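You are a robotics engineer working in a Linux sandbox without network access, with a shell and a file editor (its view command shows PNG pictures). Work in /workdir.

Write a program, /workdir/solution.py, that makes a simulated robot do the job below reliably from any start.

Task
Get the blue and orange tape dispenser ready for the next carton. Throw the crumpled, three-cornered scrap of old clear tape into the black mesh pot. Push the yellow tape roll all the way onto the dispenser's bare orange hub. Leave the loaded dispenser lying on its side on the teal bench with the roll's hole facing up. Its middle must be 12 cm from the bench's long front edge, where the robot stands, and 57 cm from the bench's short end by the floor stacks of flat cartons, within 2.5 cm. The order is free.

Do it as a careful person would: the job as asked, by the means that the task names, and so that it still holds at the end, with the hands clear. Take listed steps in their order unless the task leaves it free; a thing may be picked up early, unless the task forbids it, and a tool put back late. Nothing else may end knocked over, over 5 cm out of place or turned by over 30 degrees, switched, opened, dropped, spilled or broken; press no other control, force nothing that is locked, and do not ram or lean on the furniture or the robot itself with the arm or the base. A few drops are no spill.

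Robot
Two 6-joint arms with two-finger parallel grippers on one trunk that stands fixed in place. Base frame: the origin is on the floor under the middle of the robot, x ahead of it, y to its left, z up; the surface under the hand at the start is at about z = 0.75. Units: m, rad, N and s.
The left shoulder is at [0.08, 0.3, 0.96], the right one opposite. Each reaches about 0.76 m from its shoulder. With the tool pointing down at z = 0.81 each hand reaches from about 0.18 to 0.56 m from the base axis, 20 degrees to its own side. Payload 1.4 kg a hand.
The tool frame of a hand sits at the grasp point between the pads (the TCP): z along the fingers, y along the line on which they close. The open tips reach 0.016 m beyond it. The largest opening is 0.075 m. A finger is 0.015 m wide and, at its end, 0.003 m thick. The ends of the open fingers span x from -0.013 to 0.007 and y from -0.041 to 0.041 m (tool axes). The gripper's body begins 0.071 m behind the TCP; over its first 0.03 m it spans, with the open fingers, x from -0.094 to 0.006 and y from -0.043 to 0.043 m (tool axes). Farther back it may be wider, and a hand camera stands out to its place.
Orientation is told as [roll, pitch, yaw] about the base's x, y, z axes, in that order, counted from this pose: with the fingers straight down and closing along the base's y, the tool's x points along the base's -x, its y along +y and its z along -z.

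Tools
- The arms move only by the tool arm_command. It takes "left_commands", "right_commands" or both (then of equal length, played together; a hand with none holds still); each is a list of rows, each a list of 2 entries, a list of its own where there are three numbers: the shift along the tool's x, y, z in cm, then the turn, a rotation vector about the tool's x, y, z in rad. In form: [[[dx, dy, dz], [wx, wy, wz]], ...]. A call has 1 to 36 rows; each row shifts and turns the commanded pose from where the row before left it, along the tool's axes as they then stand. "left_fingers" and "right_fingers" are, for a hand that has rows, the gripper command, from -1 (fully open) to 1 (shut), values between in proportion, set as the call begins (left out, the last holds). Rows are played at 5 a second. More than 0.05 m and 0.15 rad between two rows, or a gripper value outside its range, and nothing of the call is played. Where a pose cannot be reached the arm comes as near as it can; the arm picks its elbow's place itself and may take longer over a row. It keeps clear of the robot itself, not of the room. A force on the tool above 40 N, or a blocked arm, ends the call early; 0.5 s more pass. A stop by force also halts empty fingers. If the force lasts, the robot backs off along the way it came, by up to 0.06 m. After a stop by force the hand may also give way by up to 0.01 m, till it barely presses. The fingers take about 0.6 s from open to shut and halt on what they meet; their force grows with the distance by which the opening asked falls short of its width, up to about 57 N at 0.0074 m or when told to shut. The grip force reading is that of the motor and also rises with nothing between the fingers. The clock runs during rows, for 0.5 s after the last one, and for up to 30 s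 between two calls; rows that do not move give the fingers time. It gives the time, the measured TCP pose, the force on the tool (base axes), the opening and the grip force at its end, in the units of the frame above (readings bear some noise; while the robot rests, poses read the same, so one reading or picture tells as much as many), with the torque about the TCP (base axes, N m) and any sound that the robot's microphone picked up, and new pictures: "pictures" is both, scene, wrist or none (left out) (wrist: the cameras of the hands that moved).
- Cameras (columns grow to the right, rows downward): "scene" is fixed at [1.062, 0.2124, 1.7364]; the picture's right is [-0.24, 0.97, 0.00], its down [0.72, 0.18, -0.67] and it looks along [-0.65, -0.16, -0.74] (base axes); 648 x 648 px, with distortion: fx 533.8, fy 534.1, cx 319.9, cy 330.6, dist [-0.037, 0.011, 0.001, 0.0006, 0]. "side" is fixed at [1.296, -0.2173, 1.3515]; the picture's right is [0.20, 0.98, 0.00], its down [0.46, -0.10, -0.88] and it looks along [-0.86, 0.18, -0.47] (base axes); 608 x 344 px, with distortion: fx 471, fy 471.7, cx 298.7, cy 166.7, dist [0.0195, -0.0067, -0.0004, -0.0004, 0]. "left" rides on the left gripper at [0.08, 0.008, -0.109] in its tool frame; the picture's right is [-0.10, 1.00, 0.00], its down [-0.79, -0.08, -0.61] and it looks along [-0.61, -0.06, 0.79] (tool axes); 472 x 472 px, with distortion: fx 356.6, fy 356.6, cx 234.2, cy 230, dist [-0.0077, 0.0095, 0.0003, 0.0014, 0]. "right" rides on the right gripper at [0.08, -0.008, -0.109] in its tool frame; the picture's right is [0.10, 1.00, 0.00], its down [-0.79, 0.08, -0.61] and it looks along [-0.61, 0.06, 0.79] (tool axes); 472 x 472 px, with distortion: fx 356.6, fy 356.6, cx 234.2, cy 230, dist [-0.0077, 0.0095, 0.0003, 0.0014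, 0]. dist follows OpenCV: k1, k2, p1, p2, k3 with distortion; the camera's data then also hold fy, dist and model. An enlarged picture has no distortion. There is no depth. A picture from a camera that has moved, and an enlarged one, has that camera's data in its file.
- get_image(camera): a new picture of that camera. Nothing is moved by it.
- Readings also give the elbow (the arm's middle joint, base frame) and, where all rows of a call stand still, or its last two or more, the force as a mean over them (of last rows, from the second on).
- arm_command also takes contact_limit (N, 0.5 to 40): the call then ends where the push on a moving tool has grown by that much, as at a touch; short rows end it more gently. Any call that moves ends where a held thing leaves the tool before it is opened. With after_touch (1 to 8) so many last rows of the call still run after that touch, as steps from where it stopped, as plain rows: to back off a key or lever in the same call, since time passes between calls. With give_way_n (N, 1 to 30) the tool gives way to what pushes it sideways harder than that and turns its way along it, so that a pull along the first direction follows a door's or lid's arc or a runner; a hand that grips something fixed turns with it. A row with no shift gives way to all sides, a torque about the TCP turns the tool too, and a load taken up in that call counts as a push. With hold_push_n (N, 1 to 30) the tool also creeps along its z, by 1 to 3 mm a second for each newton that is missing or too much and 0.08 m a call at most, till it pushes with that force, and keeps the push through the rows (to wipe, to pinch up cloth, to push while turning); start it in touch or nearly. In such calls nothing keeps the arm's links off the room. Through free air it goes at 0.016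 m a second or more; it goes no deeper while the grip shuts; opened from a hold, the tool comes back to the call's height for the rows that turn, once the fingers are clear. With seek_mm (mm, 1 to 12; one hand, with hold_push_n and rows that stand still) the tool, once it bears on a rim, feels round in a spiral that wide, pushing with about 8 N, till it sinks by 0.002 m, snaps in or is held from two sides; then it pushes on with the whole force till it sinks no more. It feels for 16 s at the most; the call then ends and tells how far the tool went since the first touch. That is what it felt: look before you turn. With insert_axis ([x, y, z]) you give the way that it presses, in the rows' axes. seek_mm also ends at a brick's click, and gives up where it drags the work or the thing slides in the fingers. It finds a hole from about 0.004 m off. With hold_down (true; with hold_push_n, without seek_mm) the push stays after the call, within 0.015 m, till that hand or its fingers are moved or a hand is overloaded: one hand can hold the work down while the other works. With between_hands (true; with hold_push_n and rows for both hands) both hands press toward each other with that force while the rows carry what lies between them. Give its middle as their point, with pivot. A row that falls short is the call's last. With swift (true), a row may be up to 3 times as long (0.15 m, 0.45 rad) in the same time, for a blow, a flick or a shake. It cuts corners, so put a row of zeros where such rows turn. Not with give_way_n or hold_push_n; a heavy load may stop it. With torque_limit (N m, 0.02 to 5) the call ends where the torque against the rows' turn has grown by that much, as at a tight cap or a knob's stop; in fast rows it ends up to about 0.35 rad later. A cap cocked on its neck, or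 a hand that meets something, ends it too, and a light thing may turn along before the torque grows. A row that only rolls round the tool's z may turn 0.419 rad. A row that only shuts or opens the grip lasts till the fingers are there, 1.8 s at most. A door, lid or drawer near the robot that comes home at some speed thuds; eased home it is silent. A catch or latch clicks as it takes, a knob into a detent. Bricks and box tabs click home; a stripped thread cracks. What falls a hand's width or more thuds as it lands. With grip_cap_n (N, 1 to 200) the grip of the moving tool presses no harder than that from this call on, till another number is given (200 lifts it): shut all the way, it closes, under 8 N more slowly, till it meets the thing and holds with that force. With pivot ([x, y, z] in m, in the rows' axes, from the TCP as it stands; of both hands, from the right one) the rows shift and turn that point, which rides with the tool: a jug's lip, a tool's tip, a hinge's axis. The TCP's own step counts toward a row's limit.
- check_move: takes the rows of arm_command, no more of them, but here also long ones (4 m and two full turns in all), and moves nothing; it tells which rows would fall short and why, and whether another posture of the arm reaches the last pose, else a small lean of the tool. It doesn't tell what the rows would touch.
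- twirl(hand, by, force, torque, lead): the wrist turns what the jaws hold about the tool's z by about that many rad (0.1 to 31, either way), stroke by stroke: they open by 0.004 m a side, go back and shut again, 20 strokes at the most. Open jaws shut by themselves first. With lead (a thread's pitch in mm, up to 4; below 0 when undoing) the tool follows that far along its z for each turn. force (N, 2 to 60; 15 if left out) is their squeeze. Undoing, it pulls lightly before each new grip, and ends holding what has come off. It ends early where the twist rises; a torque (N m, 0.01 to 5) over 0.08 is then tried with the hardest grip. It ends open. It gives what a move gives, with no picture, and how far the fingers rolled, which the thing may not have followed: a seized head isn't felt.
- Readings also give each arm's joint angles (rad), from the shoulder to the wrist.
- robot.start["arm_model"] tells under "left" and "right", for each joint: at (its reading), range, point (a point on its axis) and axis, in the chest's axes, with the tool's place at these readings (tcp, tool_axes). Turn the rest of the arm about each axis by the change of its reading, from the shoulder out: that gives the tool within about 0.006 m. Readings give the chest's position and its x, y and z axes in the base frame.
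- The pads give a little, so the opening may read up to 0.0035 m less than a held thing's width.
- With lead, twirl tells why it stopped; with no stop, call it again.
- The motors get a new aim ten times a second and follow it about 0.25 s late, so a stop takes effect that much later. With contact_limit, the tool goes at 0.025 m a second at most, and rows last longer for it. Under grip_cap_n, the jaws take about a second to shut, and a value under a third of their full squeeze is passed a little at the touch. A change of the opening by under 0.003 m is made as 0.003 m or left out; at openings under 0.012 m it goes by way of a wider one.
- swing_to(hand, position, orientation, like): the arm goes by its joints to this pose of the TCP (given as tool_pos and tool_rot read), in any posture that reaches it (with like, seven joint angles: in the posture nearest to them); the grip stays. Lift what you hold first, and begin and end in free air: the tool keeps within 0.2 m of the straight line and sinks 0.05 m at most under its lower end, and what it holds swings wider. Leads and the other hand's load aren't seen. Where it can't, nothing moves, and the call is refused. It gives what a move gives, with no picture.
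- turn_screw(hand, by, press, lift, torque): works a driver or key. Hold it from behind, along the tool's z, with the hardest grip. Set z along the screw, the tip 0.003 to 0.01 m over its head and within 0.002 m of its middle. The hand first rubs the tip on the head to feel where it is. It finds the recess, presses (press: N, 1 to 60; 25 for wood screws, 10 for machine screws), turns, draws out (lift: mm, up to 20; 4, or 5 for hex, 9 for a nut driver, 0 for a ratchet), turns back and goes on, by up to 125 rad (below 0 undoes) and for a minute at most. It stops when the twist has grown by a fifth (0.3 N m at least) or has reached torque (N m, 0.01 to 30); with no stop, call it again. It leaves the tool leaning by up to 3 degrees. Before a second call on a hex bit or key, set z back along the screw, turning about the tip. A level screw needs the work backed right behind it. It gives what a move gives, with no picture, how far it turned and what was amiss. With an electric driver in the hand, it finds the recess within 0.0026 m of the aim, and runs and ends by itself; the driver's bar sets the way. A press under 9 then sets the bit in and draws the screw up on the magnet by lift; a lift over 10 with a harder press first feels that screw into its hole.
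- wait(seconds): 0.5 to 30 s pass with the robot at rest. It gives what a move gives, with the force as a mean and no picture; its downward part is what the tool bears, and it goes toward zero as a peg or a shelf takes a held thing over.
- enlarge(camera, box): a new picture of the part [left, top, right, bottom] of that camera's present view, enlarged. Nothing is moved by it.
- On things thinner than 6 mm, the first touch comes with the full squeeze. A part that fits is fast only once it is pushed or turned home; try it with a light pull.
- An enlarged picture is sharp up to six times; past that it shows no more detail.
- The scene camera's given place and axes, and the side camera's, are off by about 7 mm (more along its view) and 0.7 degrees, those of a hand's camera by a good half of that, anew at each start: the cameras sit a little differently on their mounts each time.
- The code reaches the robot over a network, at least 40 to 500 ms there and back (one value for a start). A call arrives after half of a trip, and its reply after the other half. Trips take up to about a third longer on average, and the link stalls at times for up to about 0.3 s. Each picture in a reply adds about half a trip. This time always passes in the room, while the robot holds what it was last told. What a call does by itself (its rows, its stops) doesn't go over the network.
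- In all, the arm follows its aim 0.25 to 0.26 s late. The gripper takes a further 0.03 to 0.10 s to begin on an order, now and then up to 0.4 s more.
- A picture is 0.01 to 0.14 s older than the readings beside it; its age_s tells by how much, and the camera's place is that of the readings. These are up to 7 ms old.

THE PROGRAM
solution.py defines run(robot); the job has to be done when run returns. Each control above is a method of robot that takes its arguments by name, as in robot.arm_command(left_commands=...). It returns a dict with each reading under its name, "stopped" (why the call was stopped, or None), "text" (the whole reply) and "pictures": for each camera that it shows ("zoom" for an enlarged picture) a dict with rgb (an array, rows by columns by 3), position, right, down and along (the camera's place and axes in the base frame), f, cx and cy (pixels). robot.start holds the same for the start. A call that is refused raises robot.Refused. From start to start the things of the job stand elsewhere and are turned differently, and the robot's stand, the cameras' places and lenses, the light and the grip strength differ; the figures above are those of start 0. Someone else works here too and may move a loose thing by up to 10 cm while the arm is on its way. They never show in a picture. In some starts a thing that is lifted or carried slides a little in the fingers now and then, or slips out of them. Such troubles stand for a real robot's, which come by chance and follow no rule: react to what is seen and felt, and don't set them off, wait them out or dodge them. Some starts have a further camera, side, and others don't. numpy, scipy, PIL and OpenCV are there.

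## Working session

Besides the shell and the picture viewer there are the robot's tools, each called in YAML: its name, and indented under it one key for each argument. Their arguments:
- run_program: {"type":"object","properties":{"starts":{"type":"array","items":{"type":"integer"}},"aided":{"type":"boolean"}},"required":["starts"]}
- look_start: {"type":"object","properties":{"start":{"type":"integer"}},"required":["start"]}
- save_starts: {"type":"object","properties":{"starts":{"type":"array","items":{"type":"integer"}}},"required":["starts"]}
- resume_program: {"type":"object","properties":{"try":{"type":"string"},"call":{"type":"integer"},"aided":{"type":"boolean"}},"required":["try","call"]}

Start 0 reads:
time: 0.0
left_tool_pos: [0.3981, 0.3005, 0.886]
left_tool_rot: [-0.007, -0.005, 0.0]
left_ft_force: [0.5, 0.8, 0.3]
left_wrist_torque: [0.0, 0.02, 0.0]
left_opening: 0.0749
left_gripper_force: 0.1
left_joint angles: [-0.003, 0.464, 0.0, 1.625, 1.047, 1.564, -0.003]
left_elbow: [0.198, 0.301, 1.196]
right_tool_pos: [0.3977, -0.3034, 0.8848]
right_tool_rot: [-0.007, -0.003, -0.002]
right_ft_force: [0.0, -0.8, -0.7]
right_wrist_torque: [-0.01, 0.01, -0.04]
right_opening: 0.0749
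right_gripper_force: 0.2
right_joint angles: [-0.005, 0.466, 0.0, 1.628, 1.044, 1.578, -0.005]
right_elbow: [0.199, -0.3011, 1.1959]
chest position: [0.0001, -0.0001, 0.9602]
chest axes: [[1.0, 0.0, 0.0], [0.0, 1.0, 0.0], [0.0, 0.0, 1.0]]
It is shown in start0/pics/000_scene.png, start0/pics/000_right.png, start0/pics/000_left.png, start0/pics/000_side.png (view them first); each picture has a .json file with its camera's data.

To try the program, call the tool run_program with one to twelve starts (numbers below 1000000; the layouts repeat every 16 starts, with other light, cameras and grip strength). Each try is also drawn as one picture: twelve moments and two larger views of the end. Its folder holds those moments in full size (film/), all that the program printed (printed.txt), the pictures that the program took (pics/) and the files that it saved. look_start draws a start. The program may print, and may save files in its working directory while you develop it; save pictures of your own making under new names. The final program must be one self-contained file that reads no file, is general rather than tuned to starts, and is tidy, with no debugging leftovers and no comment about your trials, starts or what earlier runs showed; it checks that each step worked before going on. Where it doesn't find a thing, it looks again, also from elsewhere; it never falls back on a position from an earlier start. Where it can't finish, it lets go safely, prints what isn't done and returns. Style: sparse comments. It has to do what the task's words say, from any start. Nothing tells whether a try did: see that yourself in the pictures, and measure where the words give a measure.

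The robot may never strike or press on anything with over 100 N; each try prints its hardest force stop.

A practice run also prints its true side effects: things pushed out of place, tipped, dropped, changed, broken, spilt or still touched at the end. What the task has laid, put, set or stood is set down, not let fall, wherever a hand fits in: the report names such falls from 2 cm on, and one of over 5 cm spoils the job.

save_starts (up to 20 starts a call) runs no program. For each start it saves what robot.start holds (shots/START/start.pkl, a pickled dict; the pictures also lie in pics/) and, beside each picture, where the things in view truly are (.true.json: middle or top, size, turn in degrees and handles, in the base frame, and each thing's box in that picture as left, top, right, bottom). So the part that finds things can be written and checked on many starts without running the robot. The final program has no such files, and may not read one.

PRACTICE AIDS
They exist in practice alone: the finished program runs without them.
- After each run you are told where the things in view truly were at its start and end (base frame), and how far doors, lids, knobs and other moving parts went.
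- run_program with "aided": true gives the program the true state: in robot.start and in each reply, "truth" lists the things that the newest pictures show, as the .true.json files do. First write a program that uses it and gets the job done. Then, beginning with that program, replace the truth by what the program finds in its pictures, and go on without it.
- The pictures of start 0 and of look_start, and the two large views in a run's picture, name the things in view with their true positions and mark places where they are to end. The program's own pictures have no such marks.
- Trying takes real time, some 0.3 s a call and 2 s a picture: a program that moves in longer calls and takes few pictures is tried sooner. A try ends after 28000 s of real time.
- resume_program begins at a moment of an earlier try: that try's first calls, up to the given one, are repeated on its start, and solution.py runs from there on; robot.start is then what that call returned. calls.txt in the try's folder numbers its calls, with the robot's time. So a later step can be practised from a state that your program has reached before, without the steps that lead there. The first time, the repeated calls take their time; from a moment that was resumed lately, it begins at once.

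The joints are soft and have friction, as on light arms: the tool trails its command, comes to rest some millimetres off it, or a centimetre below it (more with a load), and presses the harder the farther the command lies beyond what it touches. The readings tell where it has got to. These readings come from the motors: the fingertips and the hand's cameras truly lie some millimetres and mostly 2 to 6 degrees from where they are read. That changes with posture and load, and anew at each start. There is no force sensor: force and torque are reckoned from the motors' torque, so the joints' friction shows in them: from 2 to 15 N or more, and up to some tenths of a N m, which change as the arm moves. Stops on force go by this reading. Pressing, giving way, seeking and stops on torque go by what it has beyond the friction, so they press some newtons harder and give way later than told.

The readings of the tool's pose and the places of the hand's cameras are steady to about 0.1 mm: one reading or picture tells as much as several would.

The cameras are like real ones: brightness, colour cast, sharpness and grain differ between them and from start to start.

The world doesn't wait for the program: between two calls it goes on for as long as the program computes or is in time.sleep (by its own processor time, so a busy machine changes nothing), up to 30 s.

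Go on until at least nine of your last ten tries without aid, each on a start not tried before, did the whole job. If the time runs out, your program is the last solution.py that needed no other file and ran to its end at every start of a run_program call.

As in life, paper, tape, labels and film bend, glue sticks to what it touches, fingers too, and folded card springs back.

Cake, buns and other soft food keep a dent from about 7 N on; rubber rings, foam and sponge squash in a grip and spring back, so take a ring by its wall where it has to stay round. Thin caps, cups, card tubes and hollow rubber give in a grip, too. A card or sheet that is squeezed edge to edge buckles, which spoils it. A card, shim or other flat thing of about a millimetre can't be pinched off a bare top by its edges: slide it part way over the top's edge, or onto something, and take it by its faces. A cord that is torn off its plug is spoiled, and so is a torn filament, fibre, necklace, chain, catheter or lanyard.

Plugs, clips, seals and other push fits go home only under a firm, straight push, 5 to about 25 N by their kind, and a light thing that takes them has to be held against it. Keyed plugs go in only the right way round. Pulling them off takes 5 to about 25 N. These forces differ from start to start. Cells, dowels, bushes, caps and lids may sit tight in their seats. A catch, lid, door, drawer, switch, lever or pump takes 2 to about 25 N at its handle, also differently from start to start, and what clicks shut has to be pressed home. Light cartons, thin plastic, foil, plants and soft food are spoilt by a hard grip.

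```bash
cd /workdir; ls -laR . | head -50; cat start0/pics/*.json; nproc; python3 -c "import cv2, scipy, numpy; print(cv2.__version__, scipy.__version__, numpy.__version__)"; pip list 2>/dev/null
```

```text
.:
total 16
drwxr-xr-x  4 agent agent 4096 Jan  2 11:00 .
drwxr-xr-x 22 root  root  4096 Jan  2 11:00 ..
drwxr-xr-x  2 agent agent 4096 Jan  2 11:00 pics
drwxr-xr-x  3 agent agent 4096 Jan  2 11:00 start0

./pics:
total 8
drwxr-xr-x 2 agent agent 4096 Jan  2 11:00 .
drwxr-xr-x 4 agent agent 4096 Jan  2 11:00 ..

./start0:
total 12
drwxr-xr-x 3 agent agent 4096 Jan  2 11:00 .
drwxr-xr-x 4 agent agent 4096 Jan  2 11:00 ..
drwxr-xr-x 2 agent agent 4096 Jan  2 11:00 pics

./start0/pics:
total 1396
drwxr-xr-x 2 agent agent   4096 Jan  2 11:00 .
drwxr-xr-x 3 agent agent   4096 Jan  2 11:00 ..
-rw-r--r-- 1 agent agent    277 Jan  1  1970 000_left.json
-rw-r--r-- 1 agent agent 231126 Jan  1  1970 000_left.png
-rw-r--r-- 1 agent agent    278 Jan  1  1970 000_right.json
-rw-r--r-- 1 agent agent 300375 Jan  1  1970 000_right.png
-rw-r--r-- 1 agent agent    271 Jan  1  1970 000_scene.json
-rw-r--r-- 1 agent agent 543809 Jan  1  1970 000_scene.png
-rw-r--r-- 1 agent agent    275 Jan  1  1970 000_side.json
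-rw-r--r-- 1 agent agent 320800 Jan  1  1970 000_side.png
{"position": [0.3172, 0.3097, 0.9943], "right": [0.0985, 0.9951, -0.0069], "down": [0.784, -0.0733, 0.6163], "along": [0.6128, -0.0662, -0.7874], "f": 356.6, "cx": 234.2, "cy": 230.0, "fy": 356.6, "dist": [-0.0077, 0.0095, 0.0003, 0.0014, 0], "model": "radial", "age_s": 0.024}{"position": [0.3172, -0.3099, 0.9933], "right": [-0.0948, 0.9955, -0.0065], "down": [0.7854, 0.0787, 0.6139], "along": [0.6117, 0.0531, -0.7894], "f": 356.6, "cx": 234.2, "cy": 230.0, "fy": 356.6, "dist": [-0.0077, 0.0095, 0.0003, 0.0014, 0], "model": "radial", "age_s": 0.023}{"position": [1.062, 0.2124, 1.7364], "right": [-0.2391, 0.971, 0.0], "down": [0.7197, 0.1772, -0.6713], "along": [-0.6519, -0.1605, -0.7411], "f": 533.8, "cx": 319.9, "cy": 330.6, "fy": 534.1, "dist": [-0.037, 0.011, 0.001, 0.0006, 0], "model": "radial", "age_s": 0.078}{"position": [1.296, -0.2173, 1.3515], "right": [0.2029, 0.9792, 0.0], "down": [0.4591, -0.0951, -0.8833], "along": [-0.8649, 0.1792, -0.4689], "f": 471.0, "cx": 298.7, "cy": 166.7, "fy": 471.7, "dist": [0.0195, -0.0067, -0.0004, -0.0004, 0], "model": "radial", "age_s": 0.1}2
4.12.0 1.16.1 2.3.5
```

View /workdir/start0/pics/000_scene.png

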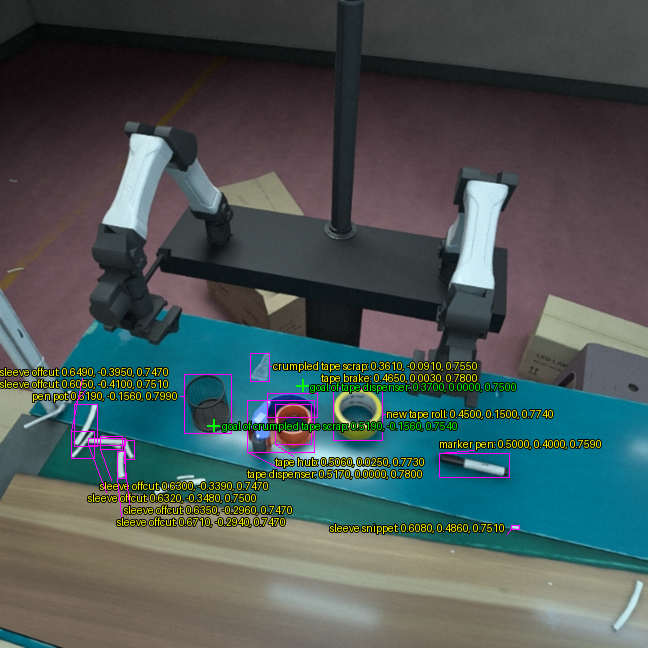

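View /workdir/start0/pics/000_right.png

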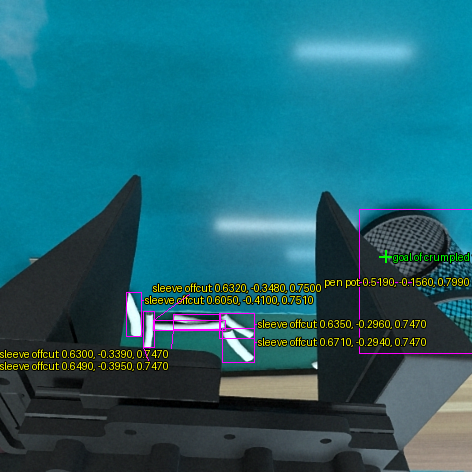

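View /workdir/start0/pics/000_left.png

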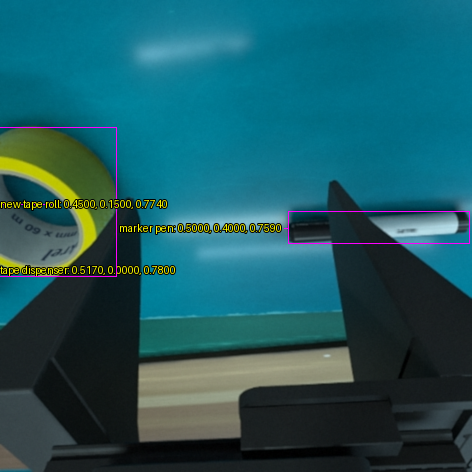

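View /workdir/start0/pics/000_side.png

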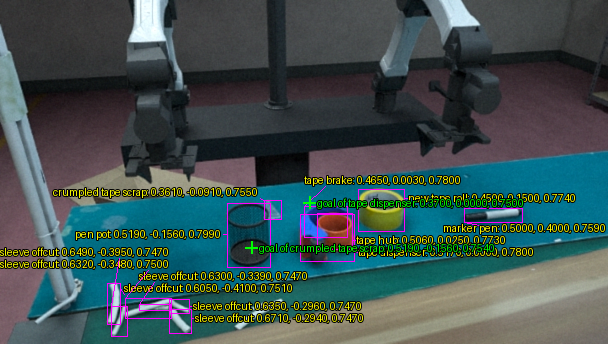

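save_starts:
  starts: [0,1,2,3,4,5,6,7,8,9,10,11,12,13,14,15]

```text
shots/0: start.pkl, pics/000_scene.true.json, pics/000_right.true.json, pics/000_left.true.json, pics/000_side.true.json
shots/1: start.pkl, pics/000_scene.true.json, pics/000_right.true.json, pics/000_left.true.json, pics/000_side.true.json
shots/2: start.pkl, pics/000_scene.true.json, pics/000_right.true.json, pics/000_left.true.json, pics/000_side.true.json
shots/3: start.pkl, pics/000_scene.true.json, pics/000_right.true.json, pics/000_left.true.json, pics/000_side.true.json
shots/4: start.pkl, pics/000_scene.true.json, pics/000_right.true.json, pics/000_left.true.json, pics/000_side.true.json
shots/5: start.pkl, pics/000_scene.true.json, pics/000_right.true.json, pics/000_left.true.json, pics/000_side.true.json
shots/6: start.pkl, pics/000_scene.true.json, pics/000_right.true.json, pics/000_left.true.json, pics/000_side.true.json
shots/7: start.pkl, pics/000_scene.true.json, pics/000_right.true.json, pics/000_left.true.json, pics/000_side.true.json
shots/8: start.pkl, pics/000_scene.true.json, pics/000_right.true.json, pics/000_left.true.json, pics/000_side.true.json
shots/9: start.pkl, pics/000_scene.true.json, pics/000_right.true.json, pics/000_left.true.json, pics/000_side.true.json
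shots/10: start.pkl, pics/000_scene.true.json, pics/000_right.true.json, pics/000_left.true.json, pics/000_side.true.json
shots/11: start.pkl, pics/000_scene.true.json, pics/000_right.true.json, pics/000_left.true.json, pics/000_side.true.json
shots/12: start.pkl, pics/000_scene.true.json, pics/000_right.true.json, pics/000_left.true.json, pics/000_side.true.json
shots/13: start.pkl, pics/000_scene.true.json, pics/000_right.true.json, pics/000_left.true.json, pics/000_side.true.json
shots/14: start.pkl, pics/000_scene.true.json, pics/000_right.true.json, pics/000_left.true.json, pics/000_side.true.json
shots/15: start.pkl, pics/000_scene.true.json, pics/000_right.true.json, pics/000_left.true.json, pics/000_side.true.json
```

```bash
cd /workdir; ls -R shots/0; cat shots/0/pics/000_scene.true.json; python3 -c "
import pickle
s=pickle.load(open('shots/0/start.pkl','rb'))
for k,v in s.items():
    if k=='pictures':
        for c,p in v.items(): print(c,{a:(b if a!='rgb' else b.shape) for a,b in p.items()})
    else: print(k,repr(v))
"
```

```text
shots/0:
pics
start.pkl

shots/0/pics:
000_left.json
000_left.png
000_left.true.json
000_right.json
000_right.png
000_right.true.json
000_scene.json
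000_scene.png
000_scene.true.json
000_side.json
000_side.png
000_side.true.json
{"time_s": 0.0, "things": [{"name": "crumpled tape scrap", "centre": [0.361, -0.091, 0.755], "size": [0.039, 0.082, 0.011], "yaw": -90.0, "tilt": 0, "foot_top_z": [0.75, 0.761], "box": [250, 353, 269, 381]}, {"name": "pen pot", "top": [0.519, -0.156, 0.754], "size": [0.055, 0.055], "yaw": -122.0}, {"name": "tape hub", "centre": [0.506, 0.025, 0.773], "moves": "turns", "axis": [0.0, 0.0, 1.0], "pivot": [0.506, 0.025, 0.78], "now": -0.1, "shut_open": [0.0, 360.0], "box": [275, 404, 311, 444]}, {"name": "tape dispenser", "centre": [0.517, 0.0, 0.78], "size": [0.14, 0.09, 0.059], "yaw": 118.0, "tilt": 0, "foot_top_z": [0.75, 0.809], "box": [247, 400, 314, 452]}, {"name": "teal bench mat", "top": [0.43, 0.07, 0.75], "size": [1.04, 0.34], "yaw": -90.0}, {"name": "marker pen", "centre": [0.5, 0.4, 0.759], "size": [0.135, 0.02, 0.018], "yaw": -90.0, "tilt": 0, "foot_top_z": [0.75, 0.768], "box": [439, 453, 509, 477]}, {"name": "new tape roll", "centre": [0.45, 0.15, 0.774], "size": [0.099, 0.099, 0.048], "yaw": -90.0, "tilt": 0, "foot_top_z": [0.75, 0.798], "box": [333, 388, 382, 440]}, {"name": "pen pot", "centre": [0.519, -0.156, 0.799], "size": [0.08, 0.08, 0.098], "yaw": -122.0, "tilt": 0, "foot_top_z": [0.75, 0.848], "box": [184, 374, 231, 433]}, {"name": "sleeve offcut", "centre": [0.605, -0.41, 0.751], "size": [0.023, 0.096, 0.012], "yaw": -90.0, "tilt": 0, "foot_top_z": [0.745, 0.757], "box": [74, 404, 97, 446]}, {"name": "sleeve offcut", "centre": [0.63, -0.339, 0.747], "size": [0.052, 0.022, 0.005], "yaw": -90.0, "tilt": 0, "foot_top_z": [0.744, 0.749], "box": [100, 436, 122, 449]}, {"name": "sleeve offcut", "centre": [0.632, -0.348, 0.75], "size": [0.079, 0.023, 0.01], "yaw": -89.0, "tilt":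 10, "foot_top_z": [0.743, 0.758], "box": [88, 438, 125, 445]}, {"name": "sleeve offcut", "centre": [0.635, -0.296, 0.747], "size": [0.039, 0.039, 0.005], "yaw": -90.0, "tilt": 0, "foot_top_z": [0.744, 0.749], "box": [124, 440, 134, 459]}, {"name": "sleeve offcut", "centre": [0.649, -0.395, 0.747], "size": [0.019, 0.063, 0.005], "yaw": -90.0, "tilt": 0, "foot_top_z": [0.744, 0.749], "box": [71, 431, 94, 458]}, {"name": "sleeve offcut", "centre": [0.671, -0.294, 0.747], "size": [0.038, 0.057, 0.005], "yaw": -90.0, "tilt": 0, "foot_top_z": [0.744, 0.749], "box": [117, 451, 125, 478]}, {"name": "sleeve snippet", "centre": [0.608, 0.486, 0.751], "size": [0.014, 0.007, 0.002], "yaw": -90.0, "tilt": 0, "foot_top_z": [0.75, 0.752], "box": [511, 525, 519, 529]}, {"name": "tape brake", "centre": [0.465, 0.003, 0.78], "moves": "turns", "axis": [0.0, 0.0, -1.0], "pivot": [0.49, -0.032, 0.78], "now": -0.0, "shut_open": [0.0, 7.0], "box": [267, 393, 317, 417]}]}stopped None
text 'time: 0.0\nleft_tool_pos: [0.3981, 0.3005, 0.886]\nleft_tool_rot: [-0.007, -0.005, 0.0]\nleft_ft_force: [0.5, 0.8, 0.3]\nleft_wrist_torque: [0.0, 0.02, 0.0]\nleft_opening: 0.0749\nleft_gripper_force: 0.1\nleft_joint angles: [-0.003, 0.464, 0.0, 1.625, 1.047, 1.564, -0.003]\nleft_elbow: [0.198, 0.301, 1.196]\nright_tool_pos: [0.3977, -0.3034, 0.8848]\nright_tool_rot: [-0.007, -0.003, -0.002]\nright_ft_force: [0.0, -0.8, -0.7]\nright_wrist_torque: [-0.01, 0.01, -0.04]\nright_opening: 0.0749\nright_gripper_force: 0.2\nright_joint angles: [-0.005, 0.466, 0.0, 1.628, 1.044, 1.578, -0.005]\nright_elbow: [0.199, -0.3011, 1.1959]\nchest position: [0.0001, -0.0001, 0.9602]\nchest axes: [[1.0, 0.0, 0.0], [0.0, 1.0, 0.0], [0.0, 0.0, 1.0]]'
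time 0.0
left_tool_pos [0.3981, 0.3005, 0.886]
left_tool_rot [-0.007, -0.005, 0.0]
left_ft_force [0.5, 0.8, 0.3]
left_wrist_torque [0.0, 0.02, 0.0]
left_opening 0.0749
left_gripper_force 0.1
left_joint angles [-0.003, 0.464, 0.0, 1.625, 1.047, 1.564, -0.003]
left_elbow [0.198, 0.301, 1.196]
right_tool_pos [0.3977, -0.3034, 0.8848]
right_tool_rot [-0.007, -0.003, -0.002]
right_ft_force [0.0, -0.8, -0.7]
right_wrist_torque [-0.01, 0.01, -0.04]
right_opening 0.0749
right_gripper_force 0.2
right_joint angles [-0.005, 0.466, 0.0, 1.628, 1.044, 1.578, -0.005]
right_elbow [0.199, -0.3011, 1.1959]
chest position [0.0001, -0.0001, 0.9602]
chest axes [[1.0, 0.0, 0.0], [0.0, 1.0, 0.0], [0.0, 0.0, 1.0]]
scene {'position': array([1.062 , 0.2124, 1.7364]), 'right': array([-0.2391,  0.971 ,  0.    ]), 'down': array([ 0.7197,  0.1772, -0.6713]), 'along': array([-0.6519, -0.1605, -0.7411]), 'f': 533.8, 'cx': 319.9, 'cy': 330.6, 'fy': 534.1, 'dist': array([-0.037 ,  0.011 ,  0.001 ,  0.0006,  0.    ]), 'model': 'radial', 'age_s': 0.078, 'rgb': (648, 648, 3)}
right {'position': array([ 0.3172, -0.3099,  0.9933]), 'right': array([-0.0948,  0.9955, -0.0065]), 'down': array([0.7854, 0.0787, 0.6139]), 'along': array([ 0.6117,  0.0531, -0.7894]), 'f': 356.6, 'cx': 234.2, 'cy': 230.0, 'fy': 356.6, 'dist': array([-0.0077,  0.0095,  0.0003,  0.0014,  0.    ]), 'model': 'radial', 'age_s': 0.023, 'rgb': (472, 472, 3)}
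left {'position': array([0.3172, 0.3097, 0.9943]), 'right': array([ 0.0985,  0.9951, -0.0069]), 'down': array([ 0.784 , -0.0733,  0.6163]), 'along': array([ 0.6128, -0.0662, -0.7874]), 'f': 356.6, 'cx': 234.2, 'cy': 230.0, 'fy': 356.6, 'dist': array([-0.0077,  0.0095,  0.0003,  0.0014,  0.    ]), 'model': 'radial', 'age_s': 0.024, 'rgb': (472, 472, 3)}
side {'position': array([ 1.296 , -0.2173,  1.3515]), 'right': array([0.2029, 0.9792, 0.    ]), 'down': array([ 0.4591, -0.0951, -0.8833]), 'along': array([-0.8649,  0.1792, -0.4689]), 'f': 471.0, 'cx': 298.7, 'cy': 166.7, 'fy': 471.7, 'dist': array([ 0.0195, -0.0067, -0.0004, -0.0004,  0.    ]), 'model': 'radial', 'age_s': 0.1, 'rgb': (344, 608, 3)}
arm_model {'left': {'at': [-0.00436, 0.46513, 0.0, 1.62473, 1.04685, 1.56329, -0.00419], 'range': [[-2.58309, 3.01942], [-1.53589, 2.05949], [0.0, 0.0], [0.03491, 3.05433], [-1.53589, 1.53589], [0.03491, 3.10669], [-2.05949, 2.05949]], 'point': [[0.06, 0.3, -0.0409], [0.08, 0.3001, 0.0], [0.08, 0.3001, 0.0], [0.1984, 0.3006, 0.236], [0.4409, 0.3016, 0.1665], [0.4808, 0.3018, 0.0927], [0.4414, 0.3014, 0.0572]], 'axis': [[0.0, 0.0, -1.0], [-0.0044, 1.0, 0.0], [0.0, 0.0, 0.0], [-0.0044, 1.0, 0.0], [-0.0044, 1.0, 0.0], [1.0, 0.0044, 0.005], [-0.005, 0.0075, 1.0]], 'slides': [False, False, False, False, False, False, False], 'tcp': [0.3981, 0.3004, -0.074], 'tool_axes': [[-1.0, -0.0001, -0.005], [-0.0001, 1.0, -0.0075], [0.005, -0.0075, -1.0]]}, 'right': {'at': [-0.00593, 0.46653, 0.0, 1.62874, 1.04301, 1.57743, -0.00489], 'range': [[-2.58309, 3.01942], [-1.53589, 2.05949], [0.0, 0.0], [0.03491, 3.05433], [-1.53589, 1.53589], [0.03491, 3.10669], [-2.05949, 2.05949]], 'point': [[0.06, -0.3, -0.0409], [0.08, -0.3001, 0.0], [0.08, -0.3001, 0.0], [0.1987, -0.3008, 0.2358], [0.4408, -0.3022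, 0.165], [0.4806, -0.3025, 0.0912], [0.4412, -0.3025, 0.0557]], 'axis': [[0.0, 0.0, 1.0], [0.0059, 1.0, 0.0], [0.0, 0.0, 0.0], [0.0059, 1.0, 0.0], [0.0059, 1.0, 0.0], [-1.0, 0.0059, -0.0033], [0.0032, -0.0066, -1.0]], 'slides': [False, False, False, False, False, False, False], 'tcp': [0.3976, -0.3033, -0.0754], 'tool_axes': [[-1.0, 0.0011, -0.0032], [0.0011, 1.0, -0.0066], [0.0032, -0.0066, -1.0]]}}
```

```bash
cd /workdir; mkdir -p v; cat > mont.py <<'E'
import pickle, numpy as np, cv2
ims=[]
for i in range(16):
    s=pickle.load(open(f'shots/{i}/start.pkl','rb'))
    im=s['pictures']['scene']['rgb'].copy()
    print(i,im.shape,list(s['pictures']), s['pictures']['scene']['position'], s['pictures']['scene']['f'], s['chest position'] if 'chest position' in s else '')
    im=cv2.resize(im,(648,648))
    cv2.putText(im,str(i),(10,30),0,1,(255,255,0),2)
    ims.append(im)
for k in range(4):
    m=np.vstack([np.hstack(ims[4*k:4*k+2]),np.hstack(ims[4*k+2:4*k+4])])
    cv2.imwrite(f'v/m{k}.png',m[...,::-1])
E
python3 mont.py
```

```text
0 (648, 648, 3) ['scene', 'right', 'left', 'side'] [1.062  0.2124 1.7364] 533.8 [0.0001, -0.0001, 0.9602]
1 (648, 648, 3) ['scene', 'right', 'left', 'side'] [ 1.0275 -0.2095  1.7303] 665.6 [-0.0, 0.0001, 0.9601]
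2 (648, 648, 3) ['scene', 'right', 'left', 'side'] [0.7468 0.547  1.8212] 644.9 [-0.0002, 0.0001, 0.9598]
3 (648, 648, 3) ['scene', 'right', 'left', 'side'] [1.6402 0.2128 1.6248] 665.6 [-0.0, 0.0, 0.96]
4 (648, 648, 3) ['scene', 'right', 'left', 'side'] [ 1.1384 -0.7384  1.7476] 835.1 [0.0001, -0.0002, 0.9601]
5 (648, 648, 3) ['scene', 'right', 'left', 'side'] [1.1993 0.0869 2.0431] 722.3 [0.0, -0.0, 0.9599]
6 (648, 648, 3) ['scene', 'right', 'left', 'side'] [1.0449 0.2757 1.724 ] 531.2 [-0.0001, 0.0001, 0.96]
7 (648, 648, 3) ['scene', 'right', 'left', 'side'] [0.6282 0.6316 1.7792] 626.5 [0.0001, 0.0001, 0.9601]
8 (648, 648, 3) ['scene', 'right', 'left', 'side'] [1.2278 0.24   1.5169] 503.5 [-0.0, 0.0, 0.9599]
9 (648, 648, 3) ['scene', 'right', 'left', 'side'] [1.2863 0.2211 1.4632] 509.4 [-0.0, 0.0001, 0.96]
10 (648, 648, 3) ['scene', 'right', 'left', 'side'] [ 1.0545 -0.3662  1.628 ] 722.7 [0.0, 0.0, 0.9598]
11 (648, 648, 3) ['scene', 'right', 'left', 'side'] [ 0.8652 -0.3647  1.8094] 688.6 [-0.0001, -0.0002, 0.9601]
12 (648, 648, 3) ['scene', 'right', 'left', 'side'] [ 0.9656 -0.0228  1.7875] 577.9 [0.0, 0.0002, 0.9599]
13 (648, 648, 3) ['scene', 'right', 'left', 'side'] [1.1554 0.0405 1.5802] 526.8 [-0.0001, 0.0001, 0.9599]
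14 (648, 648, 3) ['scene', 'right', 'left', 'side'] [ 1.1334 -0.373   2.0257] 835.1 [-0.0002, -0.0, 0.9601]
15 (648, 648, 3) ['scene', 'right', 'left', 'side'] [ 1.0209 -0.4475  1.496 ] 727.1 [-0.0001, 0.0001, 0.96]
```

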